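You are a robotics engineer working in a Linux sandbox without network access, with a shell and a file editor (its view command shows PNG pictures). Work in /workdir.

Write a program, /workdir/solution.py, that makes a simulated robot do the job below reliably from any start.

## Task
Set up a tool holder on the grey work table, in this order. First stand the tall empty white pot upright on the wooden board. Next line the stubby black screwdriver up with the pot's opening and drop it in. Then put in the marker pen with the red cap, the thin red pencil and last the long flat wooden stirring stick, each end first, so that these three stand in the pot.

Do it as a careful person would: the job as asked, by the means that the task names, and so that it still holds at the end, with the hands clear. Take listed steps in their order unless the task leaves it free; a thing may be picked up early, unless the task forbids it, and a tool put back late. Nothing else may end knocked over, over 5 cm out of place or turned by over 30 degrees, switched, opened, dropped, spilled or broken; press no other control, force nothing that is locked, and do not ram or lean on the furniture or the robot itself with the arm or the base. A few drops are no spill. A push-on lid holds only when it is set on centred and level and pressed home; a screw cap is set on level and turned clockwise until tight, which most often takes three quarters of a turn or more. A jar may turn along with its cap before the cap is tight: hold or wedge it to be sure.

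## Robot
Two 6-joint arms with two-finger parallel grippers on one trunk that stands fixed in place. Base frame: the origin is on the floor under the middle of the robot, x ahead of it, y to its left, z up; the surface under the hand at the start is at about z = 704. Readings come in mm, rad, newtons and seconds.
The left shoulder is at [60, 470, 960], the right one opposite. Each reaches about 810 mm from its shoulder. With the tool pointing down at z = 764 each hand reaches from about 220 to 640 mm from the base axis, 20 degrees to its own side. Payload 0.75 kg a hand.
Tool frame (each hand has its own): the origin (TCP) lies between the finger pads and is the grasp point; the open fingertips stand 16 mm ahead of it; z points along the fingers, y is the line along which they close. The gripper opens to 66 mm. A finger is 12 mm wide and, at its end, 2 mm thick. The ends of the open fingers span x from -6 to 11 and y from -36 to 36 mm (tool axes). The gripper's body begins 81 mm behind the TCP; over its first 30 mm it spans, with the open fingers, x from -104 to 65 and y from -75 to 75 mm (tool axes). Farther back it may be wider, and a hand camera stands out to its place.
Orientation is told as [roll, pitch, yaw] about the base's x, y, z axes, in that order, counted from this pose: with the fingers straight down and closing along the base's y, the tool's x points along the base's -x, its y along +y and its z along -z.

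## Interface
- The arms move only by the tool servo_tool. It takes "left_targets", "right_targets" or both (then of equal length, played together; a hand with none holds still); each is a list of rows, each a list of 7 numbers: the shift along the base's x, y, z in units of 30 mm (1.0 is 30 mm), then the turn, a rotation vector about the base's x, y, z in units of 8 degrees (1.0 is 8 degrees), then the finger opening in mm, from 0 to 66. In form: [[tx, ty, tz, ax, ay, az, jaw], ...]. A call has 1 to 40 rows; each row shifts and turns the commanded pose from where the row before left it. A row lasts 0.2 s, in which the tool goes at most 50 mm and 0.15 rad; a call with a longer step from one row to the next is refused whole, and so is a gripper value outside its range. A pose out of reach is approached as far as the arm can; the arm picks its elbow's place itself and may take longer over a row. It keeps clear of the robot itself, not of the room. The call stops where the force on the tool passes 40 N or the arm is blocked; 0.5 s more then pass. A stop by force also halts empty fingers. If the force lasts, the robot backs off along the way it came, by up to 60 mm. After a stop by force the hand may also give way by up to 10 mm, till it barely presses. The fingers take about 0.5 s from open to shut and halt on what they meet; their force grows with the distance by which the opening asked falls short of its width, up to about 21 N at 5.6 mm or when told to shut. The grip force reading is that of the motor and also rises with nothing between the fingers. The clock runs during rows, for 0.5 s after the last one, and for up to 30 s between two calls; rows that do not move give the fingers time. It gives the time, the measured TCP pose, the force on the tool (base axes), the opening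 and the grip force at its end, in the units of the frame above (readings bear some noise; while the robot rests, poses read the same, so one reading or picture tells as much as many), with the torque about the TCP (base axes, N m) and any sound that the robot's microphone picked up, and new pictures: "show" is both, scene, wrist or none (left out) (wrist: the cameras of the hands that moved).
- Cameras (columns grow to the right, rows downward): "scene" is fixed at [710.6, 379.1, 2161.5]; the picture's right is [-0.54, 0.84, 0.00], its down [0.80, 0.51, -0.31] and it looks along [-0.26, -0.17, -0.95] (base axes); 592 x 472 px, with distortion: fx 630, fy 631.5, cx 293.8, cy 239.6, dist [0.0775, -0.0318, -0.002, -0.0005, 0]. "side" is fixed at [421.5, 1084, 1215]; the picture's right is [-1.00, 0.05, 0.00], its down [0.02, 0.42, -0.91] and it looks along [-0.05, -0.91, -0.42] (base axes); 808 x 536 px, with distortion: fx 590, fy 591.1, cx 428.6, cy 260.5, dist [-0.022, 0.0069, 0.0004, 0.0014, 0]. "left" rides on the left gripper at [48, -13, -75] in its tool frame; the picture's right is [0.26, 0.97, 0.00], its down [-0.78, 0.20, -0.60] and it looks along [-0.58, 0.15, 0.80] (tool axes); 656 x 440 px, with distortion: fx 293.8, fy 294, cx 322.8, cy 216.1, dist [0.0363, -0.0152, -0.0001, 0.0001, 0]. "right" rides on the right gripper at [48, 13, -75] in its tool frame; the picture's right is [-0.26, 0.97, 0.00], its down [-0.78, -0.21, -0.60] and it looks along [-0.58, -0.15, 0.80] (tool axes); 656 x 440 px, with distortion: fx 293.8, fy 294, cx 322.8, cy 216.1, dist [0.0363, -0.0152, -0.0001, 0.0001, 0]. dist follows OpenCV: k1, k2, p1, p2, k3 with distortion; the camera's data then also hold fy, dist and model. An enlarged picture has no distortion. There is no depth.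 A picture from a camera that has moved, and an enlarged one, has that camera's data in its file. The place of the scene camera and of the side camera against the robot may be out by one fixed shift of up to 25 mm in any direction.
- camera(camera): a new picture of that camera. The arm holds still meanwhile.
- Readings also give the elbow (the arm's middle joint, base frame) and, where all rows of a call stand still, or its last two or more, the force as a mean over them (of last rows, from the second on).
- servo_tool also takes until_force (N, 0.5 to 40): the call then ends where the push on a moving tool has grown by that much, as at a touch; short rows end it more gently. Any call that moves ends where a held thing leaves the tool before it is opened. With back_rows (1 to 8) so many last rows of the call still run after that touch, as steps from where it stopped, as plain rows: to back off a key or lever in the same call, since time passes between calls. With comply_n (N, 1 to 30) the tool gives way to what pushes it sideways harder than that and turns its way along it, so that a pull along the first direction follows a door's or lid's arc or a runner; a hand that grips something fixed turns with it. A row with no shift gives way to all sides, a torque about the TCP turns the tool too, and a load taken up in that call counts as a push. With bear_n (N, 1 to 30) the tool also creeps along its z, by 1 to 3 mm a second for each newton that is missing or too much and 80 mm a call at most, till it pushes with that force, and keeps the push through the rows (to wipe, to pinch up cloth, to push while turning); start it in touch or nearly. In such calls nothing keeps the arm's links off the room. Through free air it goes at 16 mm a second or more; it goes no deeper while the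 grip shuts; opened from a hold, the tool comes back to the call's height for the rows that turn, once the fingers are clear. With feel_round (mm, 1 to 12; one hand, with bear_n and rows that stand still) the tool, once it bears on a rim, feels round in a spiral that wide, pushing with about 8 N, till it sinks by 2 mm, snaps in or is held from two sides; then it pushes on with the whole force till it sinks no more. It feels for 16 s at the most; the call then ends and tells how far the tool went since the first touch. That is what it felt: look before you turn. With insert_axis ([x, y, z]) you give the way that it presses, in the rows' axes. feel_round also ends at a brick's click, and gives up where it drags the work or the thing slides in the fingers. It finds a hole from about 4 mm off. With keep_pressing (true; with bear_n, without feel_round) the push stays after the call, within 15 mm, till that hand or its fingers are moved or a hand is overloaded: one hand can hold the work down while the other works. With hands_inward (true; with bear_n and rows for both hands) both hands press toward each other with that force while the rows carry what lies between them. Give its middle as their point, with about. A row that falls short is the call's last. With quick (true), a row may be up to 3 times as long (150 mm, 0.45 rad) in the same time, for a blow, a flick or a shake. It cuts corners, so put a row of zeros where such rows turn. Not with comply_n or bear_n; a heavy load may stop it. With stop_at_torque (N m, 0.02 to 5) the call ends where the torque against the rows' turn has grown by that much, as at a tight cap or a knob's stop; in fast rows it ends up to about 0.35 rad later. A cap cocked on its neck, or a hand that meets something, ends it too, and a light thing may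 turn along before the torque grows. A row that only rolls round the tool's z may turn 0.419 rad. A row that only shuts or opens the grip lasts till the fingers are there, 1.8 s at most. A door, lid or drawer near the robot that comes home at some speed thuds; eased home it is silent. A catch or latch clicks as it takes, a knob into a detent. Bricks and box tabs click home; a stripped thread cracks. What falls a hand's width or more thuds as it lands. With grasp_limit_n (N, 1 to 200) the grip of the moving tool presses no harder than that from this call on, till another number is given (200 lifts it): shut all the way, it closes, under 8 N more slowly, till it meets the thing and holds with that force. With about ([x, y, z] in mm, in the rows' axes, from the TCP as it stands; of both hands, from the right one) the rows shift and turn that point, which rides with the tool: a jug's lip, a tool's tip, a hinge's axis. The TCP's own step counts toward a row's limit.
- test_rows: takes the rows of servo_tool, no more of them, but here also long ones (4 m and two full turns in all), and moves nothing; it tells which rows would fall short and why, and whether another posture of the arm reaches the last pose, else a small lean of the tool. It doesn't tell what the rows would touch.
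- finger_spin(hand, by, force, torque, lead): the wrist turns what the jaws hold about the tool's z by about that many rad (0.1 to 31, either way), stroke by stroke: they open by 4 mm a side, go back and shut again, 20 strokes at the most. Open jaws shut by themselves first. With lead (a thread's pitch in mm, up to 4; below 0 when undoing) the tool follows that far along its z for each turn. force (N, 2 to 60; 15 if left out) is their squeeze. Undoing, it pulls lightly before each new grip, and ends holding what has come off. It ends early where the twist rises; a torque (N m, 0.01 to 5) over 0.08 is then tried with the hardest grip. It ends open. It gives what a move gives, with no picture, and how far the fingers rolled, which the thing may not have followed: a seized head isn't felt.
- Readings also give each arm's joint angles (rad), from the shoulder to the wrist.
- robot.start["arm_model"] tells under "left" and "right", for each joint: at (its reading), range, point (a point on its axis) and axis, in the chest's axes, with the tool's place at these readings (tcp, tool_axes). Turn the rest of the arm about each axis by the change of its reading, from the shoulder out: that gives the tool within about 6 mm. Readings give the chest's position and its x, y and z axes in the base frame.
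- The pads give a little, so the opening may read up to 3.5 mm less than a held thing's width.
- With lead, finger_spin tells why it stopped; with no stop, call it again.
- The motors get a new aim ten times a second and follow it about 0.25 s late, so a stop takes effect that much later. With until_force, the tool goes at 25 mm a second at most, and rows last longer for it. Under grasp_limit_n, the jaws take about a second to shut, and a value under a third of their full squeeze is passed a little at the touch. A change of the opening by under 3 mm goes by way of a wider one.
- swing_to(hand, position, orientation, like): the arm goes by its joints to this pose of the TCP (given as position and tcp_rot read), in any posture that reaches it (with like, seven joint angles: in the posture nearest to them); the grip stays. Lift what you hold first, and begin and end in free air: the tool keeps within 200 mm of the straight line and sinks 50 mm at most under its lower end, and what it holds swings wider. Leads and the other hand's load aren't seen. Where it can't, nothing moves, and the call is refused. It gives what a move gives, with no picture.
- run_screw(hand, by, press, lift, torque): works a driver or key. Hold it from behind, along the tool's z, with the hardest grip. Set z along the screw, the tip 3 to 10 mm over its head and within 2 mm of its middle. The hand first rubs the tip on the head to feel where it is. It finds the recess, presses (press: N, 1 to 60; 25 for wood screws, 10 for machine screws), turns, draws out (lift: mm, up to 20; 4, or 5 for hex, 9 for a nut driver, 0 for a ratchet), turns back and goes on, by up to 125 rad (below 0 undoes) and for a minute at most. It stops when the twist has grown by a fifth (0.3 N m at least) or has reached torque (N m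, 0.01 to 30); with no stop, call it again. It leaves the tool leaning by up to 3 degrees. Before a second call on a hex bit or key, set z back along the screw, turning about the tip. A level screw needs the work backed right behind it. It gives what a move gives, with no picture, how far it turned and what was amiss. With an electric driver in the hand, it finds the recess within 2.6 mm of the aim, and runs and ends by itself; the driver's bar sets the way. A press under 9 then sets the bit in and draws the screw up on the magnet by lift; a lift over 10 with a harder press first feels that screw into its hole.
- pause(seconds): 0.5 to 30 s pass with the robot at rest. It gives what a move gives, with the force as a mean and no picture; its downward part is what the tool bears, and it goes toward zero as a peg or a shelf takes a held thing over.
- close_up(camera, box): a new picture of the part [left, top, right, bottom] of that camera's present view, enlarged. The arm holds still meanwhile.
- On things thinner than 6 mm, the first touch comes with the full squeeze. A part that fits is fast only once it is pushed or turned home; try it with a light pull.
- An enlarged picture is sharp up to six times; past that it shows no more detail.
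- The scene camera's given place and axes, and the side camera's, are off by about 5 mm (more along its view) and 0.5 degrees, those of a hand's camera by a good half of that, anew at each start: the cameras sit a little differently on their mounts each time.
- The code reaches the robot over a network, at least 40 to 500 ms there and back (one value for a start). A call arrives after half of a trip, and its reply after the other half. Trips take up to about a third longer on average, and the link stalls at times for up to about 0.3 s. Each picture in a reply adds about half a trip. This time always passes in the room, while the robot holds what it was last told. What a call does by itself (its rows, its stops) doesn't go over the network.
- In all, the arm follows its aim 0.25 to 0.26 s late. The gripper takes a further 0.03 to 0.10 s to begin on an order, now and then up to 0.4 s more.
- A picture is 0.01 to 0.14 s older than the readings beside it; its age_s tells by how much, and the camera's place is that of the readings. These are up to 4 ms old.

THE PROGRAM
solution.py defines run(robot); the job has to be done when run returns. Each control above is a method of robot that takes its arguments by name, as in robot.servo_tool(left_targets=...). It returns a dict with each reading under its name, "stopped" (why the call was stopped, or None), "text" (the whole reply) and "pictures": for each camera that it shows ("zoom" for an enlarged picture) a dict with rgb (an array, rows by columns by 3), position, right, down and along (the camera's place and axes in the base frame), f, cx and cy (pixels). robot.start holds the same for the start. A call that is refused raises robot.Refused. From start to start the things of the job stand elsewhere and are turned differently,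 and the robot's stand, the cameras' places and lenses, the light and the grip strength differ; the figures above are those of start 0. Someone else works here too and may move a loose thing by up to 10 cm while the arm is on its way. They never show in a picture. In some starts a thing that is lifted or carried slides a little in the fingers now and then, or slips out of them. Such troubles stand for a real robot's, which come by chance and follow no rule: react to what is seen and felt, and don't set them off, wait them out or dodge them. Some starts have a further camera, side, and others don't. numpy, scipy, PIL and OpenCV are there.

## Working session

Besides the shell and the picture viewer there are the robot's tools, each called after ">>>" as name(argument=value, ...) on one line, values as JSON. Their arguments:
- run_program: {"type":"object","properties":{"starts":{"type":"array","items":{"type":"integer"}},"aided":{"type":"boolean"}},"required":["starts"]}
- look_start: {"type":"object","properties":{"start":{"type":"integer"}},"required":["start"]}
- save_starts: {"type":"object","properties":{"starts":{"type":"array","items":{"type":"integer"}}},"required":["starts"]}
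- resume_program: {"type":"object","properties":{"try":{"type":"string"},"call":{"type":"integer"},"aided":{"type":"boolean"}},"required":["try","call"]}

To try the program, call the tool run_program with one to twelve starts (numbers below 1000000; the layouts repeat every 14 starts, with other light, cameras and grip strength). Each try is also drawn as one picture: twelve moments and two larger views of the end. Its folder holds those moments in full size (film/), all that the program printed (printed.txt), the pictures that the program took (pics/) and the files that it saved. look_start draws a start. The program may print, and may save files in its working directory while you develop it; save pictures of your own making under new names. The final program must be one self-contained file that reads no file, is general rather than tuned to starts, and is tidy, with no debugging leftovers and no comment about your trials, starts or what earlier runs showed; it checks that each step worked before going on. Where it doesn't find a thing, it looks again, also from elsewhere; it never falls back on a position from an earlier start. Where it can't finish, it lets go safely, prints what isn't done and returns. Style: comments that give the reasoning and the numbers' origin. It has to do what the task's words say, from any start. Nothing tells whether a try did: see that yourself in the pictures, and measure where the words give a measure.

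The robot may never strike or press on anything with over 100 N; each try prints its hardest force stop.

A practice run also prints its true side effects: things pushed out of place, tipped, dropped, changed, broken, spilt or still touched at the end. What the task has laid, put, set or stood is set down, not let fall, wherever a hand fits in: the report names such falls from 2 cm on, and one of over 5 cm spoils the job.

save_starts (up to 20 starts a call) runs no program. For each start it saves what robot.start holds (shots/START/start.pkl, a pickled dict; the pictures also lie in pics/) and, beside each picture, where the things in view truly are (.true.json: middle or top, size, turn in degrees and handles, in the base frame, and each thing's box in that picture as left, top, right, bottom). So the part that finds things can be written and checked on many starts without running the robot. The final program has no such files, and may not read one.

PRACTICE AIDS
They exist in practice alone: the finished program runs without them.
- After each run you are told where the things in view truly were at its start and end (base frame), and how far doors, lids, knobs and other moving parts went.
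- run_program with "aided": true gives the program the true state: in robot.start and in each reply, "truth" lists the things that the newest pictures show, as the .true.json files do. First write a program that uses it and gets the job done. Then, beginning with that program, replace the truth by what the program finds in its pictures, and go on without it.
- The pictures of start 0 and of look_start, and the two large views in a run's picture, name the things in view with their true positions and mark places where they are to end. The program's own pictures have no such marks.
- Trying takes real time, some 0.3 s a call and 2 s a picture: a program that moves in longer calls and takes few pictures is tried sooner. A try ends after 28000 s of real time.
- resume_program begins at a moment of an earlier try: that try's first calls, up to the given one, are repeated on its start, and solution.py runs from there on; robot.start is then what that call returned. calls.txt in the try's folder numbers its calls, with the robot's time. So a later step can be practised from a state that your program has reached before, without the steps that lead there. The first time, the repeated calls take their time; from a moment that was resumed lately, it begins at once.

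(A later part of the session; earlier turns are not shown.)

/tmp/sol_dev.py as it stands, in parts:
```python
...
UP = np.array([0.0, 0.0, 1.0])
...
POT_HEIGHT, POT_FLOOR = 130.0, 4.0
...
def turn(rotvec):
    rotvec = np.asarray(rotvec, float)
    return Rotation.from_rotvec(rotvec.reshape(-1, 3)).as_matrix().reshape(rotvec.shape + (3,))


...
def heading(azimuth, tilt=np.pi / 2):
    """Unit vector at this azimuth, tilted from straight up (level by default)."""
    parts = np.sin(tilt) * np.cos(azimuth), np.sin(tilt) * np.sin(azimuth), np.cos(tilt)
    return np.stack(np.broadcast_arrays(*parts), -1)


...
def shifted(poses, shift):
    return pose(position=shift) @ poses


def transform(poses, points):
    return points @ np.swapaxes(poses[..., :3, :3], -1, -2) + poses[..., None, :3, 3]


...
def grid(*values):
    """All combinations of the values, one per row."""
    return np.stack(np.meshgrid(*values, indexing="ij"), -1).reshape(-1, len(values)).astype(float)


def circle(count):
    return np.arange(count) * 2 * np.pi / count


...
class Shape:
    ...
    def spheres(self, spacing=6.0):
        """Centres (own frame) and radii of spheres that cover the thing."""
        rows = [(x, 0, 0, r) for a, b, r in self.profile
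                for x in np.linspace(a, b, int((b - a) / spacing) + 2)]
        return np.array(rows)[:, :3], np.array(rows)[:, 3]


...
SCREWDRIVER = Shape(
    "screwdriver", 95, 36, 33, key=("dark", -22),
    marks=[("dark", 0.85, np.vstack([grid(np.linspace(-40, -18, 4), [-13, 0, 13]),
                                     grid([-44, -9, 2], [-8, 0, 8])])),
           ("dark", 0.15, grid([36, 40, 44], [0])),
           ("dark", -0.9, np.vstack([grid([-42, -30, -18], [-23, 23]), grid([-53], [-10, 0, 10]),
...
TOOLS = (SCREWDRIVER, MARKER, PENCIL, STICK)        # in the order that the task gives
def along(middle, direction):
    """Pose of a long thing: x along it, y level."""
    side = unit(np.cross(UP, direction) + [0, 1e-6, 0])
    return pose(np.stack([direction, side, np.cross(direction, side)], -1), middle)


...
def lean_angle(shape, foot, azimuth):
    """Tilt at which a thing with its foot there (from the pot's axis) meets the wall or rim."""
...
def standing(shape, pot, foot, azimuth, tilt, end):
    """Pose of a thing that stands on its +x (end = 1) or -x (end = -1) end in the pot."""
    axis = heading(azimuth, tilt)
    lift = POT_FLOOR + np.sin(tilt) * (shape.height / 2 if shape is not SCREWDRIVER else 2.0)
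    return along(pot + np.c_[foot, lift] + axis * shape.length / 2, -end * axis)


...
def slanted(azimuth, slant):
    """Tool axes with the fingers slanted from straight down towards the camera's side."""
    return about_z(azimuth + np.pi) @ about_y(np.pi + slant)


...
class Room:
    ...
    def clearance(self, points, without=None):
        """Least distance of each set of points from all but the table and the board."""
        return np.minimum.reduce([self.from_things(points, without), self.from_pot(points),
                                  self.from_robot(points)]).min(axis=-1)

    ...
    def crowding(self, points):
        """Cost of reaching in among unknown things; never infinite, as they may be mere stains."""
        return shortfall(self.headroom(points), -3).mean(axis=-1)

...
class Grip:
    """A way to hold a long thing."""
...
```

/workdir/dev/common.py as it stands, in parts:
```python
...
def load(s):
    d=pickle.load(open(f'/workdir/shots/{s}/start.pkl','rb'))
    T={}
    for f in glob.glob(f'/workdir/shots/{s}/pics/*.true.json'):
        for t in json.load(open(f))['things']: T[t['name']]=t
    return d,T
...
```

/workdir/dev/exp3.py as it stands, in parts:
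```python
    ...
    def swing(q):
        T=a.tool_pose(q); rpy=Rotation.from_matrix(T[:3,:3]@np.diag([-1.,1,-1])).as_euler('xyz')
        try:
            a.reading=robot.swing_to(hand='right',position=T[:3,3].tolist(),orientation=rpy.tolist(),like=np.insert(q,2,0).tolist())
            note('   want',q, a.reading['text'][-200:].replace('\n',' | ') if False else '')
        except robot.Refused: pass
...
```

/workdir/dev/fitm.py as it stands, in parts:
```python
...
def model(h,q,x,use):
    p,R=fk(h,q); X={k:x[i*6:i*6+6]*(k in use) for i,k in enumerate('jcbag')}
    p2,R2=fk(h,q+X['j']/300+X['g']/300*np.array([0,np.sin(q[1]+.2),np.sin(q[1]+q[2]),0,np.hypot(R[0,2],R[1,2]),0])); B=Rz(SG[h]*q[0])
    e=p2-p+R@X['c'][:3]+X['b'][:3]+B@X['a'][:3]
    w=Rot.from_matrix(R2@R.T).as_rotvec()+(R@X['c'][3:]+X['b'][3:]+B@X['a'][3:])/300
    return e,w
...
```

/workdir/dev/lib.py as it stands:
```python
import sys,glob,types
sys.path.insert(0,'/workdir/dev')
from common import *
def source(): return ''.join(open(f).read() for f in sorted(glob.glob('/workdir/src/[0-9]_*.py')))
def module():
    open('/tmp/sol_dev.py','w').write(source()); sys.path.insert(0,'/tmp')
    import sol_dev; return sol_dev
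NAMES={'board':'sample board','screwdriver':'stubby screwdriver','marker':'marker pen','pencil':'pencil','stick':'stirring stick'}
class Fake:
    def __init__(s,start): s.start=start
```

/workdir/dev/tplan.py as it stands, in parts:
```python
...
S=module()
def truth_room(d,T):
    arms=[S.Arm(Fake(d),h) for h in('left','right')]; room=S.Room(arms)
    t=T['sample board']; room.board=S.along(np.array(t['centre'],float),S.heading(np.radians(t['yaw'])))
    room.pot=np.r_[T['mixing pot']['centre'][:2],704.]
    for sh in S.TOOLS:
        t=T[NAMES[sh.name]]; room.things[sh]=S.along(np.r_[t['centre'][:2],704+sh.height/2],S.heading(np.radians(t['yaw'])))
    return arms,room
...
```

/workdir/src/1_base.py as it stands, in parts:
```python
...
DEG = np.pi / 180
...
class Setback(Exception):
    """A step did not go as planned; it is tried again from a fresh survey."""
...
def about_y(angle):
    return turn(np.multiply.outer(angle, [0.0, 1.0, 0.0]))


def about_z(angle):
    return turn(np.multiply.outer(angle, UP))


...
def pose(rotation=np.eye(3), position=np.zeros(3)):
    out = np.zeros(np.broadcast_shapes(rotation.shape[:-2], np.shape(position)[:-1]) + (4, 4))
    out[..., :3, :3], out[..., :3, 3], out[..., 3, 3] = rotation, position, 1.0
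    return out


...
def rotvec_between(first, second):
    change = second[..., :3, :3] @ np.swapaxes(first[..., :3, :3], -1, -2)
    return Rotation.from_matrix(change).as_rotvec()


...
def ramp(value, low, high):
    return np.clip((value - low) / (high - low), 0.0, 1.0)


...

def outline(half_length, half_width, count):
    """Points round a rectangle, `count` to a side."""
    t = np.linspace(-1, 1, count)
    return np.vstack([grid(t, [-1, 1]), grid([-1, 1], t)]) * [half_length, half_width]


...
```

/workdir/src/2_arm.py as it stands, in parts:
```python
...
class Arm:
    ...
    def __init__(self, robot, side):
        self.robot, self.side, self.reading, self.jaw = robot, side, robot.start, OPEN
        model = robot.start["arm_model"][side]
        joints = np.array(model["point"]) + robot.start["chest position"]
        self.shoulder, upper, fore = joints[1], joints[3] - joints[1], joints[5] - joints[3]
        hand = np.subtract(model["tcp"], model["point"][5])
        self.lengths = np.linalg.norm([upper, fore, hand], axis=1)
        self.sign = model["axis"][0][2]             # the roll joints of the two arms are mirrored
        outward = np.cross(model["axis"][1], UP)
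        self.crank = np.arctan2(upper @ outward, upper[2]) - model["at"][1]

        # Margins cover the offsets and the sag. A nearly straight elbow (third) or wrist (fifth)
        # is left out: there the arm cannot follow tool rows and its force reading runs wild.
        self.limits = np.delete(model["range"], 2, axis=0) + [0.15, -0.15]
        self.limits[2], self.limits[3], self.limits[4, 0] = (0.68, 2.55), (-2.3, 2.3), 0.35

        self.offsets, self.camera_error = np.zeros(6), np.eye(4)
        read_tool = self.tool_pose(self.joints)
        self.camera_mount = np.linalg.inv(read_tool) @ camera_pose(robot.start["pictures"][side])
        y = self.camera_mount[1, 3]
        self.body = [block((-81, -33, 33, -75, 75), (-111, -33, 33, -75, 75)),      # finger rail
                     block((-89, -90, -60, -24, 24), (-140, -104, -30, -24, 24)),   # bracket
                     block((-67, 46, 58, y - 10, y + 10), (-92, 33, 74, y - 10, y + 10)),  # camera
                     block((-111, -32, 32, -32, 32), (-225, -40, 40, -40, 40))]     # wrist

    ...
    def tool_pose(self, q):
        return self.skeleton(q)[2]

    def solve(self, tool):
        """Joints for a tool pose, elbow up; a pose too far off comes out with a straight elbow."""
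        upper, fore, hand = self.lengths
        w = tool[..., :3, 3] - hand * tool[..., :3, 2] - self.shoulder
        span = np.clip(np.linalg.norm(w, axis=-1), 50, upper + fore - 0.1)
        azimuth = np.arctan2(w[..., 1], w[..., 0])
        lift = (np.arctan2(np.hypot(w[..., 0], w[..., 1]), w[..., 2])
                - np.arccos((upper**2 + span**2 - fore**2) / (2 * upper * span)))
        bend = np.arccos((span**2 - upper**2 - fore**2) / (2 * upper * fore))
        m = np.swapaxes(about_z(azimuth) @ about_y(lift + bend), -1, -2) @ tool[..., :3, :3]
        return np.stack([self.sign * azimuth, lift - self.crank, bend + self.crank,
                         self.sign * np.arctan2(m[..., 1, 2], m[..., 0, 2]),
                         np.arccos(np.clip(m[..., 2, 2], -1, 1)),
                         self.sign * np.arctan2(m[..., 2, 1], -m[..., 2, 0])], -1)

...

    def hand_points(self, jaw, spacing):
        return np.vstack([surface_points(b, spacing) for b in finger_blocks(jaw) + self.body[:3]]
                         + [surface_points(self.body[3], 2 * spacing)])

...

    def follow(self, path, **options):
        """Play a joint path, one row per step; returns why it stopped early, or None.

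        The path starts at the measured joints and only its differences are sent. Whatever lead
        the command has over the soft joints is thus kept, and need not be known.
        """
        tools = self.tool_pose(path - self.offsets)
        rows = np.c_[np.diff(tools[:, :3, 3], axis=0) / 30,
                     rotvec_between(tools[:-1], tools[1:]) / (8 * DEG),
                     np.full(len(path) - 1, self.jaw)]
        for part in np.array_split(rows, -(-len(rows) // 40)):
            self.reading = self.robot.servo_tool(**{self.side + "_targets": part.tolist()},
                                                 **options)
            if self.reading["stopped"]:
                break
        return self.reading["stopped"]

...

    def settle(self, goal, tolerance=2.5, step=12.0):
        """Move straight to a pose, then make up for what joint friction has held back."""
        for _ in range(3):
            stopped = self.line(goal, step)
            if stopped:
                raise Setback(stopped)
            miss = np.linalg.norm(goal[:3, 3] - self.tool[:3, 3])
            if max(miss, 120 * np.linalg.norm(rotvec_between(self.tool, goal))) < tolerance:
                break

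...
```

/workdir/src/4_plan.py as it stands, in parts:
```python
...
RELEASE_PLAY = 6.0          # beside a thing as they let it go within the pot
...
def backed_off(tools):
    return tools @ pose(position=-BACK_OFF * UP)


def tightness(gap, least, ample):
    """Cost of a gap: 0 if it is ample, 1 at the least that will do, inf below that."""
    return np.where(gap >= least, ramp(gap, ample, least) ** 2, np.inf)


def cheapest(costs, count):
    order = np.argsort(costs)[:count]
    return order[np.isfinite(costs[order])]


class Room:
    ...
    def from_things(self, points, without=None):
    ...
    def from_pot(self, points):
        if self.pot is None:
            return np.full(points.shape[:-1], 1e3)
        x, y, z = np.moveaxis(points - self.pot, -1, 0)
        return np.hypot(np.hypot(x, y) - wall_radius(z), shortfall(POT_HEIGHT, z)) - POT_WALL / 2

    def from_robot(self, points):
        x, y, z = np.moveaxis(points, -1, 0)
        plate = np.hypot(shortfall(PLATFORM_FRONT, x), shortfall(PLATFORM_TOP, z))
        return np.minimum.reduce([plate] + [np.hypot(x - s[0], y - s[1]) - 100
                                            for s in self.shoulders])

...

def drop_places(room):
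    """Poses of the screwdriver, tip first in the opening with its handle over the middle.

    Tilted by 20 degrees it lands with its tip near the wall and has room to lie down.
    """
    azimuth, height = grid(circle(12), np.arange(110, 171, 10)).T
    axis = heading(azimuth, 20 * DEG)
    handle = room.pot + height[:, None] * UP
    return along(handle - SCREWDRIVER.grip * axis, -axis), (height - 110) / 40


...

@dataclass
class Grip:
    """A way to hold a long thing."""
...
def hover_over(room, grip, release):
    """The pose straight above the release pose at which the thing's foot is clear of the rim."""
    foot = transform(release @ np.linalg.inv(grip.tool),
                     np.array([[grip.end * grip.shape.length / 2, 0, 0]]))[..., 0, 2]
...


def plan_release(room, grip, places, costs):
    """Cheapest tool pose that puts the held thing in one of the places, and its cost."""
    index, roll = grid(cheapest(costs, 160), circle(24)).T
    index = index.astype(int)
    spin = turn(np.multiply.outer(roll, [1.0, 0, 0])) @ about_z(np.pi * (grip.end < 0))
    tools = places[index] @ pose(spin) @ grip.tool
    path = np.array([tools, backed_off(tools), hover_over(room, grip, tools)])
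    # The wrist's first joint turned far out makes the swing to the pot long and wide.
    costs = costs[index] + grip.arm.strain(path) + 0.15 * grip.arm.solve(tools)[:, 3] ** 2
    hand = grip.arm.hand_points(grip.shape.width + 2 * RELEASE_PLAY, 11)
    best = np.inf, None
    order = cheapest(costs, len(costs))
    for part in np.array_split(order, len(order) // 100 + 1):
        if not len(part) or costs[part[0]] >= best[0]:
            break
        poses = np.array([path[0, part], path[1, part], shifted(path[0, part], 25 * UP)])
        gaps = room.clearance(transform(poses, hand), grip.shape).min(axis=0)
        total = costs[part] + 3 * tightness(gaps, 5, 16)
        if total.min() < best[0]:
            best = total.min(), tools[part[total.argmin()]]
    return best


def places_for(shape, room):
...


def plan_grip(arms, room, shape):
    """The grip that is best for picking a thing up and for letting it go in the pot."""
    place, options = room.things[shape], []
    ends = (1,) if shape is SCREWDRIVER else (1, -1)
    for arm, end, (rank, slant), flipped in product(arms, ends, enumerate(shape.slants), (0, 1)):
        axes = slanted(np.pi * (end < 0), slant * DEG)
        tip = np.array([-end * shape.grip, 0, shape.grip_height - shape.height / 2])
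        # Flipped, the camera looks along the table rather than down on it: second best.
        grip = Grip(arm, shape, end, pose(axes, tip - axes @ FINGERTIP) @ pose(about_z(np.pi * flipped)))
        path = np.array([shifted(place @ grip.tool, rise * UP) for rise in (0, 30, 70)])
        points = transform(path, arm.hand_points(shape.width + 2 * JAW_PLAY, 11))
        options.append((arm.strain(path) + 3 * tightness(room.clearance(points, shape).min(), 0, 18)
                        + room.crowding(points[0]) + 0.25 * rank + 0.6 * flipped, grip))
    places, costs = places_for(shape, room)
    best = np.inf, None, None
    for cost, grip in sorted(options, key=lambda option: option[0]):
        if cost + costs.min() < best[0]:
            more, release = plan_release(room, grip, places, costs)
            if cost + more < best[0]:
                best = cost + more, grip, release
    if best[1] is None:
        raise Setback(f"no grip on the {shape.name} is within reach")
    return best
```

```bash
cd /workdir; cat runs/004_start3/notes.txt; python3 - <<'E'
import pickle
L=pickle.load(open('/workdir/runs/004_start3/log.pkl','rb'))
for i,(n,k,r) in enumerate(L):
    if i==0 or 'text' not in r: continue
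    ex=[l for l in r['text'].split('\n') if not l.startswith(('t:','left','right_','chest'))]
    if ex: print(i,n,ex)
E
```

```text
sweeps
  #1 servo_tool r 10 t2.7 [ 454. -346.  936.] [ 0.3   0.24  1.68  0.02  1.22 -0.01] F [16.  6. -1.] w 66.0 
   want [0.3 0.2 1.7 0.  1.2 0. ]
  #2 servo_tool r 20 t5.9 [ 605. -306. 1002.] [ 0.29  0.24  1.81 -0.15  0.03  0.6 ] F [1. 1. 7.] w 66.0 
   want [ 0.3  0.3  1.9  0.3 -0.9  0.5]
  #3 servo_tool r 21 t10.7 [ 496. -321.  951.] [ 0.5   0.24  1.7  -0.47  1.   -1.02] F [ 1. -1. -9.] w 66.0 
   want [ 0.5  0.2  1.7 -0.5  1.  -1. ]
  #4 servo_tool r 37 t16.8 [ 628. -320.  983.] [ 0.3   0.33  1.77 -1.83  0.13  3.08] F [-0. -0.  3.] w 66.0 
   want [ 0.2  0.4  1.9  0.8 -0.7  1.5]
  #5 servo_tool r 21 t21.6 [ 449. -351.  929.] [ 0.29  0.23  1.71  0.    1.2  -0.01] F [ 2.  1. -9.] w 66.0 
   want [0.3 0.2 1.7 0.  1.2 0. ]
swings
  #6 swing_to r 0 t22.5 [ 449. -351.  930.] [ 0.29  0.23  1.71  0.    1.2  -0.01] F [ 8.  3. -3.] w 66.0 
   want [0.3 0.2 1.7 0.  1.2 0. ] 
#7 swing_to REFUSED it found no way there; nothing moved
  #8 swing_to r 0 t24.2 [ 496. -324.  953.] [ 0.5   0.24  1.71 -0.49  1.01 -0.99] F [ 9.  5. -3.] w 66.0 
   want [ 0.5  0.2  1.7 -0.5  1.  -1. ] 
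  #9 swing_to r 0 t26.9 [ 636. -445.  975.] [ 0.2   0.41  1.9   0.81 -0.69  1.49] F [ 1. -0.  6.] w 66.0 
   want [ 0.2  0.4  1.9  0.8 -0.7  1.5] 
  #10 swing_to r 0 t30.8 [ 448. -350.  926.] [ 0.3   0.24  1.71 -0.    1.2  -2.59] F [ 2.  0. -8.] w 66.0 
   want [ 0.3  0.2  1.7  0.   1.2 -2.6] 
  #11 swing_to r 0 t35.4 [ 569. -193. 1100.] [ 0.5   0.24  1.9   0.   -0.69  2.6 ] F [14.  8. -3.] w 66.0 
   want [ 0.5  0.2  1.9  0.  -0.7  2.6] 
near straight
  #12 swing_to r 0 t37.3 [ 536. -322.  880.] [ 0.3   0.3   1.95 -0.01  0.24  2.01] F [0. 2. 5.] w 66.0 
   want [0.3  0.3  1.95 0.   0.25 2.  ] 
  #13 servo_tool r 3 t38.6 [ 535. -322.  849.] [ 0.3   0.37  1.97 -0.02  0.17  2.02] F [3. 2. 7.] w 66.0 
  #14 servo_tool r 3 t39.8 [ 535. -323.  820.] [ 0.3   0.44  1.98 -0.02  0.08  2.02] F [3. 2. 6.] w 66.0 
  #15 servo_tool r 6 t41.7 [ 530. -324.  856.] [ 0.3   0.35  1.96 -0.01  0.25  2.01] F [  2.  -1. -10.] w 66.0 
  #16 servo_tool r 3 t42.9 [ 530. -306.  862.] [ 0.35  0.34  1.94 -0.13  0.26  2.17] F [-4. -3. -6.] w 66.0 
  #17 servo_tool r 3 t44.2 [ 532. -340.  860.] [0.26 0.33 1.97 0.1  0.24 1.87] F [15.  5. -6.] w 66.0 
  #18 servo_tool r 3 t45.4 [ 530. -325.  863.] [ 0.3   0.33  1.96 -0.01  0.25  2.01] F [-4. -2. -7.] w 66.0 
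  #19 swing_to r 0 t46.4 [ 551. -318.  881.] [ 0.3   0.33  1.96 -0.    0.11  2.  ] F [-2. -1. -4.] w 66.0 
   want [0.3  0.3  1.95 0.   0.1  2.  ] 
  #20 servo_tool r 3 t47.7 [ 557. -318.  870.] [0.3  0.36 1.97 0.04 0.02 1.96] F [ 2. -0.  6.] w 66.0 
  #21 servo_tool r 3 t48.9 [ 556. -315.  840.] [ 0.3   0.44  1.98  0.   -0.07  2.  ] F [3. 2. 6.] w 66.0 
  #22 servo_tool r 6 t50.7 [ 550. -317.  875.] [0.3  0.34 1.97 0.   0.09 2.  ] F [-0.  1. -9.] w 66.0 
  #23 servo_tool r 3 t52.0 [ 553. -298.  885.] [ 0.35  0.34  1.94 -0.3   0.11  2.34] F [-6. -5. -3.] w 66.0 
  #24 servo_tool r 3 t53.2 [ 554. -335.  880.] [0.25 0.33 1.97 0.38 0.1  1.58] F [16.  3. -8.] w 66.0 
  #25 servo_tool r 3 t54.5 [ 552. -320.  882.] [0.29 0.33 1.97 0.04 0.1  1.96] F [-5. -1. -4.] w 66.0 
  #26 swing_to r 0 t55.4 [ 566. -315.  897.] [ 0.3   0.33  1.96 -0.02  0.    2.02] F [-2.  0. -2.] w 66.0 
   want [0.3  0.3  1.95 0.   0.   2.  ] 
  #27 servo_tool r 3 t56.7 [ 570. -311.  884.] [ 0.3   0.37  1.97  0.03 -0.08  1.97] F [2. 1. 7.] w 66.0 
  #28 servo_tool r 3 t57.9 [ 569. -312.  854.] [ 0.3   0.44  1.98  0.01 -0.16  1.99] F [2. 0. 7.] w 66.0 
  #29 servo_tool r 6 t59.8 [ 564. -315.  888.] [ 0.3   0.34  1.97  0.01 -0.    1.99] F [ -0.  -0. -11.] w 66.0 
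  #30 servo_tool r 3 t62.0 [ 565. -296.  896.] [ 0.33  0.34  1.94 -0.07  0.01  2.09] F [-5. -2. -6.] w 66.0 
  #31 servo_tool r 3 t63.6 [ 567. -329.  894.] [ 0.27  0.33  1.98 -0.41 -0.02  2.4 ] F [14.  6. -6.] w 66.0 
  #32 servo_tool r 3 t64.9 [ 565. -314.  897.] [ 0.3   0.33  1.96 -0.59  0.    2.59] F [-2. -4. -2.] w 66.0 
  #33 swing_to r 0 t67.6 [ 546. -292.  886.] [0.3  0.33 1.96 0.97 0.15 1.02] F [-4.  1. -1.] w 66.0 
   want [0.3  0.3  1.95 1.   0.15 1.  ] 
  #34 servo_tool r 3 t68.8 [ 551. -290.  873.] [0.3  0.37 1.97 1.58 0.13 0.41] F [1. 1. 2.] w 66.0 
  #35 servo_tool r 3 t70.0 [ 551. -292.  841.] [ 0.3   0.44  1.98  2.17  0.15 -0.18] F [-0.  2.  5.] w 66.0 
  #36 servo_tool r 6 t71.9 [ 546. -292.  878.] [0.3  0.35 1.96 1.   0.15 1.01] F [ 2.  3. -7.] w 66.0 
  #37 servo_tool r 3 t73.1 [ 546. -274.  884.] [0.35 0.35 1.94 0.83 0.13 1.21] F [-2. -1. -2.] w 66.0 
  #38 servo_tool r 3 t74.3 [ 551. -311.  883.] [0.25 0.33 1.97 1.12 0.18 0.85] F [14.  5. -8.] w 66.0 
  #39 servo_tool r 3 t75.6 [ 546. -295.  883.] [0.29 0.33 1.96 0.99 0.16 1.01] F [-1. -0. -4.] w 66.0 
  #40 swing_to r 0 t77.5 [ 583. -308.  919.] [ 0.3   0.33  1.96  0.03 -0.14  1.97] F [ 1.  2. -3.] w 66.0 
   want [ 0.3   0.3   1.95  0.   -0.15  2.  ] 
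  #41 servo_tool r 3 t78.8 [ 587. -307.  907.] [ 0.3   0.37  1.97 -0.02 -0.23  2.01] F [0. 2. 6.] w 66.0 
  #42 servo_tool r 3 t80.0 [ 586. -307.  879.] [ 0.3   0.44  1.98 -0.01 -0.31  2.01] F [3. 0. 6.] w 66.0 
  #43 servo_tool r 6 t81.9 [ 581. -309.  911.] [ 0.3   0.34  1.96 -0.02 -0.15  2.02] F [ 1.  1. -9.] w 66.0 
  #44 servo_tool r 3 t83.1 [ 582. -291.  918.] [ 0.35  0.34  1.94  0.28 -0.14  1.75] F [-4. -1. -5.] w 66.0 
  #45 servo_tool r 3 t84.4 [ 585. -326.  915.] [ 0.25  0.33  1.97 -0.27 -0.16  2.24] F [14.  6. -6.] w 66.0 
  #46 servo_tool r 3 t85.6 [ 582. -309.  917.] [ 0.3   0.33  1.97 -0.   -0.15  2.  ] F [-3. -3. -7.] w 66.0 
1 servo_tool ["right joints allow a turn about the tool's z of: [2.967, -2.967]"]
2 servo_tool ["right hand out of reach, approached as far as the arm can: row 12 (row 12: the arm can't take that pose from this posture; short by 14.0 mm and 0.105 rad)", "right joints allow a turn about the tool's z of: [2.967, -5.236]"]
3 servo_tool ["right joints allow a turn about the tool's z of: [4.014, -1.92]"]
4 servo_tool ['right hand out of reach, approached as far as the arm can: row 27 (row 27: joint 6 at its end (1 is at the shoulder); short by 10.0 mm and 0.105 rad)', "right joints allow a turn about the tool's z of: [0.0, -6.109]"]
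5 servo_tool ["right joints allow a turn about the tool's z of: [2.967, -2.967]"]
13 servo_tool ["right joints allow a turn about the tool's z of: [1.047, -5.061]"]
14 servo_tool ["right joints allow a turn about the tool's z of: [1.222, -5.236]"]
15 servo_tool ["right joints allow a turn about the tool's z of: [1.047, -5.061]"]
16 servo_tool ["right joints allow a turn about the tool's z of: [0.873, -5.236]"]
17 servo_tool ["right joints allow a turn about the tool's z of: [1.222, -4.887]"]
18 servo_tool ["right joints allow a turn about the tool's z of: [1.047, -5.061]"]
20 servo_tool ["right joints allow a turn about the tool's z of: [2.618, -6.283]"]
21 servo_tool ["right joints allow a turn about the tool's z of: [1.222, -5.236]"]
22 servo_tool ["right joints allow a turn about the tool's z of: [1.222, -5.236]"]
23 servo_tool ["right joints allow a turn about the tool's z of: [0.698, -5.585]"]
24 servo_tool ["right joints allow a turn about the tool's z of: [1.571, -4.712]"]
25 servo_tool ["right joints allow a turn about the tool's z of: [1.222, -5.236]"]
27 servo_tool ["right joints allow a turn about the tool's z of: [1.222, -5.236]"]
28 servo_tool ["right joints allow a turn about the tool's z of: [1.047, -5.061]"]
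29 servo_tool ["right joints allow a turn about the tool's z of: [4.014, -6.283]"]
30 servo_tool ["right joints allow a turn about the tool's z of: [3.316, -3.665]"]
31 servo_tool ["right joints allow a turn about the tool's z of: [0.175, -6.283]"]
32 servo_tool ["right joints allow a turn about the tool's z of: [4.014, -6.283]"]
34 servo_tool ["right joints allow a turn about the tool's z of: [2.793, -3.491]"]
35 servo_tool ["right joints allow a turn about the tool's z of: [3.316, -2.793]"]
36 servo_tool ["right joints allow a turn about the tool's z of: [2.094, -4.189]"]
37 servo_tool ["right joints allow a turn about the tool's z of: [1.92, -4.363]"]
38 servo_tool ["right joints allow a turn about the tool's z of: [2.269, -3.84]"]
39 servo_tool ["right joints allow a turn about the tool's z of: [2.094, -4.189]"]
41 servo_tool ["right joints allow a turn about the tool's z of: [1.047, -5.061]"]
42 servo_tool ["right joints allow a turn about the tool's z of: [1.047, -5.061]"]
43 servo_tool ["right joints allow a turn about the tool's z of: [1.047, -5.061]"]
44 servo_tool ["right joints allow a turn about the tool's z of: [1.396, -4.887]"]
45 servo_tool ["right joints allow a turn about the tool's z of: [0.873, -5.411]"]
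46 servo_tool ["right joints allow a turn about the tool's z of: [1.047, -5.061]"]
```

```bash
cd /workdir; python3 - <<'E'
p='/workdir/src/2_arm.py'; s=open(p).read()
a=s.index("        # Margins cover the offsets"); b=s.index("        self.offsets, self.camera_error")
s=s[:a]+'''        # The margin covers the offsets and the sag. With a nearly straight elbow (third joint)
        # the arm cannot follow tool rows and its force reading runs wild.
        self.limits = np.delete(model["range"], 2, axis=0) + [0.15, -0.15]
        self.limits[2] = 0.68, 2.55

'''+s[b:]
a=s.index("    def solve(self, tool):"); b=s.index("    def hand_points(")
s=s[:a]+'''    def solve(self, tool, like=None):
        """Joints for a tool pose, elbow up; a pose too far off comes out with a straight elbow.

        The wrist has two ways to any pose. The one with the forearm rolled least is taken, or
        the one that a straight move from the pose `like` would end in.
        """
        upper, fore, hand = self.lengths
        w = tool[..., :3, 3] - hand * tool[..., :3, 2] - self.shoulder
        span = np.clip(np.linalg.norm(w, axis=-1), 50, upper + fore - 0.1)
        azimuth = np.arctan2(w[..., 1], w[..., 0])
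        lift = (np.arctan2(np.hypot(w[..., 0], w[..., 1]), w[..., 2])
                - np.arccos((upper**2 + span**2 - fore**2) / (2 * upper * span)))
        bend = np.arccos((span**2 - upper**2 - fore**2) / (2 * upper * fore))
        m = np.swapaxes(about_z(azimuth) @ about_y(lift + bend), -1, -2) @ tool[..., :3, :3]
        roll = 0.0 if like is None else self.sign * self.solve(like)[..., 3]
        way = np.where(m[..., 0, 2] * np.cos(roll) + m[..., 1, 2] * np.sin(roll) < 0, -1, 1)
        return np.stack([self.sign * azimuth, lift - self.crank, bend + self.crank,
                         self.sign * np.arctan2(way * m[..., 1, 2], way * m[..., 0, 2]),
                         way * np.arccos(np.clip(m[..., 2, 2], -1, 1)),
                         self.sign * np.arctan2(way * m[..., 2, 1], -way * m[..., 2, 0])], -1)

    def strain(self, tools):
        """Cost of passing through these poses (first axis): 0 if easy, inf if out of reach.

        Near a straight wrist its two rolls swing widely for small moves, so that costs too.
        """
        q = self.solve(tools, tools[0])
        margin = np.minimum(q - self.limits[:, 0], self.limits[:, 1] - q).min(axis=(0, -1))
        straight = ramp(np.abs(q[..., 4]).min(axis=0), 0.3, 0.0)
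        smooth = np.ptp(q, axis=0).max(axis=-1) < 1.5
        return np.where(smooth, tightness(margin, 0, 0.2) + 2 * straight**2, np.inf)

'''+s[b:]
a=s.index("    def follow(self, path"); b=s.index("    def settle(")
s=s[:a]+'''    def swing(self, goal):
        """Go straight through joint space, in legs so short that the robot needs no detour."""
        change = np.abs(goal - self.joints)
        count = int(max(change[:3].max() / 0.5, change[3:5].max(), change[5] / 1.6)) + 1
        for q in np.linspace(self.joints, goal, count + 1)[1:] - self.offsets:
            tool = self.tool_pose(q)
            angles = Rotation.from_matrix(tool[:3, :3] @ about_y(np.pi)).as_euler("xyz")
            self.reading = self.robot.swing_to(hand=self.side, position=tool[:3, 3].tolist(),
                                               orientation=angles.tolist(),
                                               like=np.insert(q, 2, 0.0).tolist())
            if self.reading["stopped"]:
                raise Setback(self.reading["stopped"])

    def line(self, goal, step=12.0, **options):
        """Move straight to a pose, `step` mm a row; returns why it stopped early, or None.

        Only the difference from the measured pose is sent. Whatever lead the command has over
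        the soft joints is thus kept, and need not be known.
        """
        shift, spin = goal[:3, 3] - self.tool[:3, 3], rotvec_between(self.tool, goal)
        count = min(int(max(np.linalg.norm(shift), 300 * np.linalg.norm(spin)) / step) + 1, 40)
        row = np.r_[shift / 30 / count, spin / (8 * DEG) / count, self.jaw].tolist()
        self.reading = self.robot.servo_tool(**{self.side + "_targets": [row] * count}, **options)
        return self.reading["stopped"]

'''+s[b:]
open(p,'w').write(s)

p='/workdir/src/4_plan.py'; s=open(p).read()
a=s.index("def tightness("); b=s.index("def cheapest(")
t=s[a:b]; s=s[:a]+s[b:]
s=s.replace('''    # The wrist's first joint turned far out makes the swing to the pot long and wide.
    costs = costs[index] + grip.arm.strain(path) + 0.15 * grip.arm.solve(tools)[:, 3] ** 2
''','''    costs = costs[index] + grip.arm.strain(path)
''')
s=s.replace("for rise in (0, 30, 70)])","for rise in (0, 20, 45)])")
open(p,'w').write(s)
p='/workdir/src/1_base.py'; s=open(p).read()
s=s.replace("def outline(",t+"def outline(")
open(p,'w').write(s)
E
python3 dev/tplan.py 0 1 2 3 4 5 6 7 8 9 10 11 12 13
```

```text
0 pot left [ 0.22  0.4   1.88  0.05  0.76 -1.91] [ 0.89  0.69  1.3  -0.05  1.05 -1.18] off 0 0.5s
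   scr r c3.36 slant 20 [0.65 0.83 1.49 0.2  1.13 0.45] [ 1.09  0.8   1.23 -1.05  0.77  1.44] tilt 20 z 129 gap 18 3.5s
   mar r c7.50 slant -38 [ 1.23  0.71  1.98 -1.26  0.67  2.41] [0.79 0.92 1.04 0.85 0.75 1.84] tilt 6 z 72 gap 6 23.8s
   pen r c2.04 slant 30 [ 0.71  0.68  1.95 -1.39  0.26 -1.29] [ 1.05  0.87  1.13 -1.11  0.88  1.72] tilt 6 z 90 gap 9 21.5s
   sti l c0.25 slant 22 [-0.42  0.53  2.28  1.36  0.27  1.04] [ 0.77  0.63  1.48  1.37  0.44 -1.7 ] tilt 11 z 123 gap 23 0.9s
1 pot left [ 0.3   0.36  1.94  0.11  0.76 -2.39] [ 0.9   0.53  1.6   0.02  0.91 -1.73] off 0 0.4s
   scr r c1.28 slant 30 [ 0.1   0.51  2.43 -1.31 -0.44 -2.75] [ 0.85  0.68  1.39  0.76  0.66 -1.24] tilt 20 z 119 gap 20 4.2s
   mar r c2.93 slant 44 [ 1.11  0.78  1.88 -1.49  0.67 -0.71] [ 1.11  0.84  1.14 -0.74  0.8   1.27] tilt 6 z 72 gap 8 21.8s
   pen r c1.93 slant 30 [ 0.29  0.62  2.12 -1.04 -0.19 -2.4 ] [ 1.16  0.79  1.25 -1.04  0.94  1.76] tilt 10 z 89 gap 10 24.4s
   sti l c0.28 slant 22 [-0.31  0.68  1.87  0.69  0.6   1.25] [ 0.68  0.56  1.66  1.26  1.1  -2.23] tilt 11 z 123 gap 40 0.6s
2 pot left [-0.26  0.3   2.04  0.1   0.88 -0.85] [0.68 0.56 1.54 0.13 1.03 0.09] off 0 0.4s
   scr r c0.50 slant 38 [ 0.7   0.73  1.89 -1.55  0.44 -0.94] [ 1.06  0.83  1.07 -0.01  0.68  0.02] tilt 20 z 109 gap 18 1.3sTraceback (most recent call last):
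  File "/workdir/dev/tplan.py", line 20, in <module>
    c,g,rel=S.plan_grip(arms,room,sh); pick=room.things[sh]@g.tool; P=rel@np.linalg.inv(g.tool)
            ~~~~~~~~~~~^^^^^^^^^^^^^^
  File "/tmp/sol_dev.py", line 909, in plan_grip
    raise Setback(f"no grip on the {shape.name} is within reach")
sol_dev.Setback: no grip on the marker is within reach
```

```bash
cd /workdir; python3 - <<'E'
p='/workdir/src/4_plan.py'; s=open(p).read()
a=s.index("def drop_places("); b=s.index("@dataclass\nclass Grip")
s=s[:a]+'''def stances(shape):
    """Poses in which a thing may be let go, +x end first, in a pot at the origin; with costs."""
    if shape is SCREWDRIVER:
        # In the opening, with its handle over the middle and as low as the hand allows. Tilted
        # by 20 degrees it lands with its tip near the wall and has room to lie down.
        heights, axis = np.arange(100, 171, 10), heading(0.0, 20 * DEG)
        middles = heights[:, None] * UP - shape.grip * axis
        return along(middles, np.tile(-axis, (len(heights), 1))), (heights - 100) / 40
    # With its foot on the floor and its top a little short of the wall. Leaning by about
    # 17 degrees and squarely to the wall, it neither topples back nor slides off.
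    x, y, gap = grid(np.arange(-16, 33, 8), [-12, 0, 12], [5, 11, 17]).T
    foot, azimuth = np.c_[x, y], np.zeros(len(x))
    lean = lean_angle(shape, foot, azimuth)
    tilt = lean - gap / POT_HEIGHT
    costs = ((lean - 17 * DEG) / (14 * DEG)) ** 2 + ramp(tilt, 8 * DEG, 0) + gap / 40 + np.abs(y) / 60
    return standing(shape, np.zeros(3), foot, azimuth, tilt, 1), costs


def places_in_pot(shape, room):
    """The stances, the turns round the pot's axis, and the cost of each pair of these."""
    poses, costs = stances(shape)
    turns = pose(about_z(circle(24)), room.pot)
    centres, radii = shape.spheres()
    points = transform(turns @ poses[:, None], centres)
    way_down = [room.from_things(points + rise * UP, shape) - radii for rise in range(0, 150, 10)]
    return poses, turns, costs[:, None] + 3 * tightness(np.min(way_down, axis=(0, -1)), -6, 16)


'''+s[b:]
a=s.index("def plan_release("); b=s.index("def plan_grip(")
s=s[:a]+'''def plan_release(room, grip, poses, turns, costs):
    """Cheapest tool pose that puts the held thing in one of the places, and its cost."""
    hand = grip.arm.hand_points(grip.shape.width + 2 * RELEASE_PLAY, 11)
    rolls = turn(np.multiply.outer(circle(24), [1.0, 0, 0])) @ about_z(np.pi * (grip.end < 0))
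    tools = poses[:, None] @ pose(rolls) @ grip.tool
    # The pot is round, so the hand's gap to it is the same for all turns.
    gaps = room.from_pot(transform(tools, hand) + room.pot).min(axis=-1)
    stance, roll = np.nonzero(gaps >= 4)
    if not len(stance):
        return np.inf, None
    tools = (turns @ tools[stance, roll, None]).reshape(-1, 4, 4)
    costs = (costs[stance] + 3 * tightness(gaps[stance, roll, None], 4, 15)).ravel()
    path = np.array([tools, backed_off(tools), hover_over(room, grip, tools)])
    # Of equal poses, the one with the forearm rolled least needs the shortest swing.
    costs = costs + grip.arm.strain(path) + 0.1 * grip.arm.solve(tools)[:, 3] ** 2
    best = np.inf, None
    for i in cheapest(costs, 400):
        if costs[i] < best[0]:
            points = transform(np.array([*path[:2, i], shifted(tools[i], 25 * UP)]), hand)
            gap = min(room.from_things(points, grip.shape).min(), room.from_robot(points).min(),
                      room.from_pot(points).min() + 11)
            best = min(best, (costs[i] + 3 * tightness(gap, 4, 15), tools[i]), key=lambda b: b[0])
    return best


'''+s[b:]
s=s.replace('''    places, costs = places_for(shape, room)
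''','''    places = places_in_pot(shape, room)
''').replace("if cost + costs.min() < best[0]:","if cost + places[2].min() < best[0]:").replace("plan_release(room, grip, places, costs)","plan_release(room, grip, *places)")
open(p,'w').write(s)
E
python3 dev/tplan.py 0 1 2 3 4 5 6 7 8 9 10 11 12 13
```

```text
0 pot left [ 0.22  0.4   1.88  0.05  0.76 -1.91] [ 0.89  0.69  1.3  -0.05  1.05 -1.18] off 0 0.4s
   scr r c3.61 slant 20 [0.65 0.83 1.49 0.2  1.13 0.45] [ 0.71  0.81  1.25  1.04  0.74 -1.55] tilt 20 z 119 gap 13 0.5s
   mar r c3.44 slant -32 [ 1.18  0.68  1.97 -1.11  0.6   2.22] [ 1.03  0.92  1.06 -0.93  0.74 -1.81] tilt 10 z 72 gap 13 2.9s
   pen r c1.55 slant 30 [ 0.71  0.68  1.95 -1.39  0.26 -1.29] [ 1.05  0.82  1.23 -1.1   0.85  1.76] tilt 9 z 90 gap 11 4.2s
   sti l c0.28 slant 22 [-0.42  0.53  2.28  1.36  0.27  1.04] [ 1.07  0.5   1.94  0.6  -0.61 -0.59] tilt 11 z 123 gap 44 1.3s
1 pot left [ 0.3   0.36  1.94  0.11  0.76 -2.39] [ 0.9   0.53  1.6   0.02  0.91 -1.73] off 0 0.5s
   scr r c1.49 slant 30 [ 0.1   0.51  2.43 -1.31 -0.44 -2.75] [ 0.98  0.62  1.54  0.15  0.29 -0.2 ] tilt 20 z 109 gap 12 0.6s
   mar r c2.78 slant 44 [ 1.11  0.78  1.88 -1.49  0.67 -0.71] [ 1.14  0.86  1.11 -0.83  0.98  1.56] tilt 3 z 72 gap 10 3.7s
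   pen r c1.25 slant 30 [ 0.29  0.62  2.12 -1.04 -0.19 -2.4 ] [ 0.81  0.87  1.11  1.02  1.08 -1.78] tilt 8 z 90 gap 11 1.4s
   sti l c0.32 slant 22 [-0.31  0.68  1.87  0.69  0.6   1.25] [ 1.21  0.4   2.25  0.6  -0.89 -0.42] tilt 11 z 123 gap 17 1.2s
2 pot left [-0.26  0.3   2.04  0.1   0.88 -0.85] [0.68 0.56 1.54 0.13 1.03 0.09] off 0 0.4s
   scr r c0.75 slant 38 [ 0.7   0.73  1.89 -1.55  0.44 -0.94] [ 1.06  0.83  1.07 -0.01  0.68  0.02] tilt 20 z 109 gap 18 0.5s
   mar r c4.55 slant -38 [ 1.19  0.85  1.61 -0.96  0.84  2.16] [0.98 0.91 1.04 0.75 0.63 2.05] tilt 6 z 72 gap 10 3.7s
   pen r c1.61 slant 30 [0.73 0.99 1.23 0.15 1.43 0.25] [ 1.14  0.83  1.2  -1.02  0.54  1.39] tilt 9 z 90 gap 13 1.1s
   sti l c0.32 slant 22 [-0.3   0.88  1.41 -0.1   1.22 -0.21] [ 0.59  0.66  1.44  0.9   1.6  -2.34] tilt 11 z 123 gap 34 1.4s
3 pot left [0.49 0.31 2.03 0.12 0.73 0.67] [0.91 0.8  1.1  0.05 1.15 1.15] off 0 0.4s
   scr r c0.75 slant 38 [ 0.61  0.62  2.23  1.39 -0.55  2.67] [ 0.9   0.52  1.65 -0.15  0.42  0.24] tilt 20 z 109 gap 18 0.3s
   mar r c2.53 slant -38 [ 0.22  0.96  1.37  0.96  0.74 -1.83] [0.67 0.84 1.22 0.95 1.15 1.27] tilt 3 z 72 gap 13 2.1s
   pen r c0.85 slant 30 [ 0.92  0.71  1.88 -0.84  0.73 -0.9 ] [ 1.1   0.83  1.19 -0.95  1.32  2.  ] tilt 8 z 90 gap 11 1.6s
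   sti l c0.35 slant 22 [-0.33  0.73  1.76  0.43  0.9   0.74] [ 0.96  0.5   1.94 -0.5  -0.58  0.14] tilt 11 z 123 gap 44 1.3s
4 pot left [ 0.64  0.25  2.12  0.14  0.71 -2.6 ] [ 0.93  0.79  1.1   0.07  1.16 -2.23] off 0 0.4s
   scr r c0.76 slant 38 [ 0.21  0.71  1.95 -0.29  1.12 -0.22] [ 0.95  0.44  1.79 -0.24  0.37  0.37] tilt 20 z 109 gap 18 0.3s
   mar r c2.29 slant -38 [ 0.52  0.65  2.17  0.28 -0.35 -0.14] [0.69 0.83 1.24 0.88 1.31 1.13] tilt 3 z 72 gap 13 2.4s
   pen r c0.86 slant 30 [ 0.5   0.73  1.83 -0.75  0.82 -0.85] [ 1.17  0.84  1.18 -0.83  1.55  2.18] tilt 9 z 90 gap 13 3.6s
   sti l c0.63 slant 22 [ 0.67  0.54  2.24 -1.19  0.33 -1.06] [ 1.17  0.5   2.02  0.25 -0.71 -0.28] tilt 10 z 123 gap 43 0.8s
5 pot left [ 0.4   0.18  2.24 -0.12  0.64 -0.82] [ 0.9   0.69  1.29 -0.11  1.12 -0.36] off 0 0.4s
   scr r c1.45 slant 30 [ 0.45  0.57  2.23  1.14 -0.28  2.48] [ 0.94  0.9   0.98  0.02  0.56 -0.17] tilt 20 z 119 gap 17 0.5s
   mar l c2.66 slant -38 [ 1.26  1.01  1.24 -0.92  0.62  1.55] [0.68 0.59 1.66 1.09 0.29 1.8 ] tilt 7 z 72 gap 14 4.0s
   pen r c2.24 slant 30 [ 0.71  0.57  2.26  1.38 -0.37  2.5 ] [ 0.85  0.93  1.03  1.1   0.62 -1.51] tilt 6 z 90 gap 10 4.7s
   sti l c0.24 slant 22 [-0.14  0.85  1.49 -0.01  1.19 -0.03] [ 0.94  0.38  2.23  0.29 -0.77 -0.33] tilt 11 z 123 gap 24 0.8s
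6 pot left [ 0.6   0.58  1.66  0.71  0.75 -1.76] [ 1.02  0.93  0.93  0.4   0.87 -1.04] off 0 0.3s
   scr r c1.30 slant 30 [ 0.11  0.92  1.35 -0.34  1.3  -0.54] [ 0.52  0.81  1.17  0.59  1.56 -2.22] tilt 20 z 109 gap 12 0.5s
   mar r c6.61 slant -25 [ 0.54  0.74  1.76 -0.78  0.47  1.53] [ 0.95  0.5   2.04  1.15 -0.63  2.49] tilt 7 z 72 gap 9 1.7sTraceback (most recent call last):
  File "/workdir/dev/tplan.py", line 20, in <module>
    c,g,rel=S.plan_grip(arms,room,sh); pick=room.things[sh]@g.tool; P=rel@np.linalg.inv(g.tool)
            ~~~~~~~~~~~^^^^^^^^^^^^^^
  File "/tmp/sol_dev.py", line 905, in plan_grip
    raise Setback(f"no grip on the {shape.name} is within reach")
sol_dev.Setback: no grip on the pencil is within reach
```

```bash
cd /workdir; cat > /tmp/d.py <<'E'
import sys; sys.path.insert(0,'/workdir/dev')
from tplan import *
d,T=load(int(sys.argv[1])); arms,room=truth_room(d,T)
room.pot=room.board[:3,3]+[0,0,6]; print(room.pot)
print({s.name:(p[:3,3],p[:3,0]) for s,p in room.things.items()})
for shape in S.TOOLS[1:3]:
  place=room.things[shape]; pl=S.places_in_pot(shape,room); print(shape.name,np.sort(pl[2].ravel())[[0,10,50]])
  for arm in arms:
   for end in (1,-1):
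    for slant in shape.slants:
     for flipped in (0,1):
        axes = S.slanted(np.pi * (end < 0), slant * S.DEG)
        tip = np.array([-end * shape.grip, 0, shape.grip_height - shape.height / 2])
        grip = S.Grip(arm, shape, end, S.pose(axes, tip - axes @ S.FINGERTIP) @ S.pose(S.about_z(np.pi * flipped)))
        path = np.array([S.shifted(place @ grip.tool, rise * S.UP) for rise in (0, 20, 45)])
        points = S.transform(path, arm.hand_points(shape.width + 2 * 13, 11))
        st=arm.strain(path)
        if arm.side=='left' and not np.isfinite(st): continue
        print(arm.side[0],end,slant,flipped,arm.solve(path[0]),st.round(2),room.clearance(points,shape),room.crowding(points[0]).round(2),S.plan_release(room,grip,*pl)[0] if np.isfinite(st) else '')
E
python3 /tmp/d.py 6
```

```text
[ 407. -137.  716.]
{'screwdriver': (array([ 476. , -505. ,  720.5]), array([-0.68, -0.73,  0.  ])), 'marker': (array([ 555., -293.,  713.]), array([-0.95,  0.31,  0.  ])), 'pencil': (array([ 361., -325.,  708.]), array([-0.81, -0.59,  0.  ])), 'stick': (array([482., 283., 708.]), array([0.98, 0.17, 0.  ]))}
marker [0.13 0.13 0.23]
r 1 38 0 [0.18 1.48 0.23 0.33 2.01 0.55] inf [147.41 151.7  159.91] 0.0 
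r 1 38 1 [ 0.18  1.48  0.23  0.33  2.01 -2.59] inf [147.41 151.7  159.91] 0.0 
r 1 32 0 [0.19 1.46 0.23 0.28 1.93 0.54] inf [146.15 150.46 158.91] 0.0 
r 1 32 1 [ 0.19  1.46  0.23  0.28  1.93 -2.6 ] inf [146.15 150.46 158.91] 0.0 
r 1 44 0 [0.17 1.5  0.23 0.38 2.09 0.56] inf [148.7  152.91 160.67] 0.0 
r 1 44 1 [ 0.17  1.5   0.23  0.38  2.09 -2.59] inf [148.7  152.91 160.67] 0.0 
r 1 25 0 [0.21 1.45 0.23 0.22 1.84 0.54] inf [142.37 149.   157.43] 0.0 
r 1 25 1 [ 0.21  1.45  0.23  0.22  1.84 -2.6 ] inf [142.37 145.12 149.53] 0.0 
r -1 38 0 [ 0.62  0.76  1.86 -1.41  0.53 -0.93] 0.0 [-1.04 -1.25 -1.23] 0.0 0.5647198721266591
r -1 38 1 [ 0.62  0.76  1.86 -1.41  0.53  2.21] 0.0 [-1.04 -1.25 -1.23] 0.0 0.47265559640544724
r -1 32 0 [ 0.58  0.74  1.82 -1.14  0.47 -1.23] 0.0 [-1.22  0.56 -1.12] 0.0 1.0558054044861753
r -1 32 1 [ 0.58  0.74  1.82 -1.14  0.47  1.92] 0.0 [-1.22  0.56 -1.12] 0.0 0.5021137762270609
r -1 44 0 [ 0.66  0.78  1.89  1.53 -0.61  2.43] 0.0 [-1.25 -1.06 -1.01] 0.0 0.46380788709644066
r -1 44 1 [ 0.66  0.78  1.89  1.53 -0.61 -0.71] 0.0 [-1.25 -1.06 -1.01] 0.0 0.46380788709644066
r -1 25 0 [ 0.54  0.74  1.76 -0.78  0.47 -1.61] 0.0 [2.26 0.01 2.07] 0.0 2.4572359229426763
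r -1 25 1 [ 0.54  0.74  1.76 -0.78  0.47  1.53] 0.0 [2.26 0.01 2.07] 0.0 0.9003368445769568
pencil [0.13 0.13 0.2 ]
r 1 30 0 [ 0.51  0.9   1.43 -0.06  1.33 -0.09] 0.02 [-1.18 -1.1  -0.39] 0.0 0.43936890976055515
r 1 30 1 [ 0.51  0.9   1.43 -0.06  1.33  3.05] inf [-1.18 -1.1  -0.39] 0.0 
r 1 22 0 [ 0.5   0.8   1.59 -0.05  1.13 -0.1 ] 0.0 [-1.16 -0.52 -0.85] 0.0 0.8816548112399049
r 1 22 1 [ 0.5   0.8   1.59 -0.05  1.13  3.04] inf [-1.16 -0.52 -0.85] 0.0 
r 1 38 0 [ 0.51  1.    1.27 -0.07  1.53 -0.09] 0.43 [-1.21 -0.89 -1.04] 0.0 0.4039793489327784
r 1 38 1 [ 0.51  1.    1.27 -0.07  1.53  3.05] inf [-1.21 -0.89 -1.04] 0.0 
r 1 14 0 [ 0.49  0.72  1.73 -0.04  0.93 -0.11] 0.0 [-0.42 -0.06 -0.21] 0.0 2.6158063902492046
r 1 14 1 [ 0.49  0.72  1.73 -0.04  0.93  3.03] inf [-0.42 -0.06 -0.21] 0.0 
r -1 30 0 [ 0.3   0.51  2.69 -0.31 -0.57  3.11] inf [0.   0.   1.51] 0.0 
r -1 30 1 [ 0.3   0.51  2.69 -0.31 -0.57 -0.03] inf [26.15 26.15 26.15] 0.0 
r -1 22 0 [ 0.34  0.44  2.61 -0.37 -0.3  -3.06] inf [ 7.42  7.42 18.88] 0.0 
r -1 22 1 [ 0.34  0.44  2.61 -0.37 -0.3   0.08] inf [39.49 39.49 44.88] 0.0 
r -1 38 0 [ 0.24  0.61  2.74 -0.31 -0.86  3.04] inf [0. 0. 0.] 0.0 
r -1 38 1 [ 0.24  0.61  2.74 -0.31 -0.86 -0.1 ] inf [1.31 1.31 1.31] 0.0 
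r -1 14 0 [ 0.37  0.42  2.52 -0.99 -0.07 -2.4 ] inf [20.75 26.61 37.05] 0.0 
r -1 14 1 [ 0.37  0.42  2.52 -0.99 -0.07  0.74] inf [52.18 52.74 54.51] 0.0 
```

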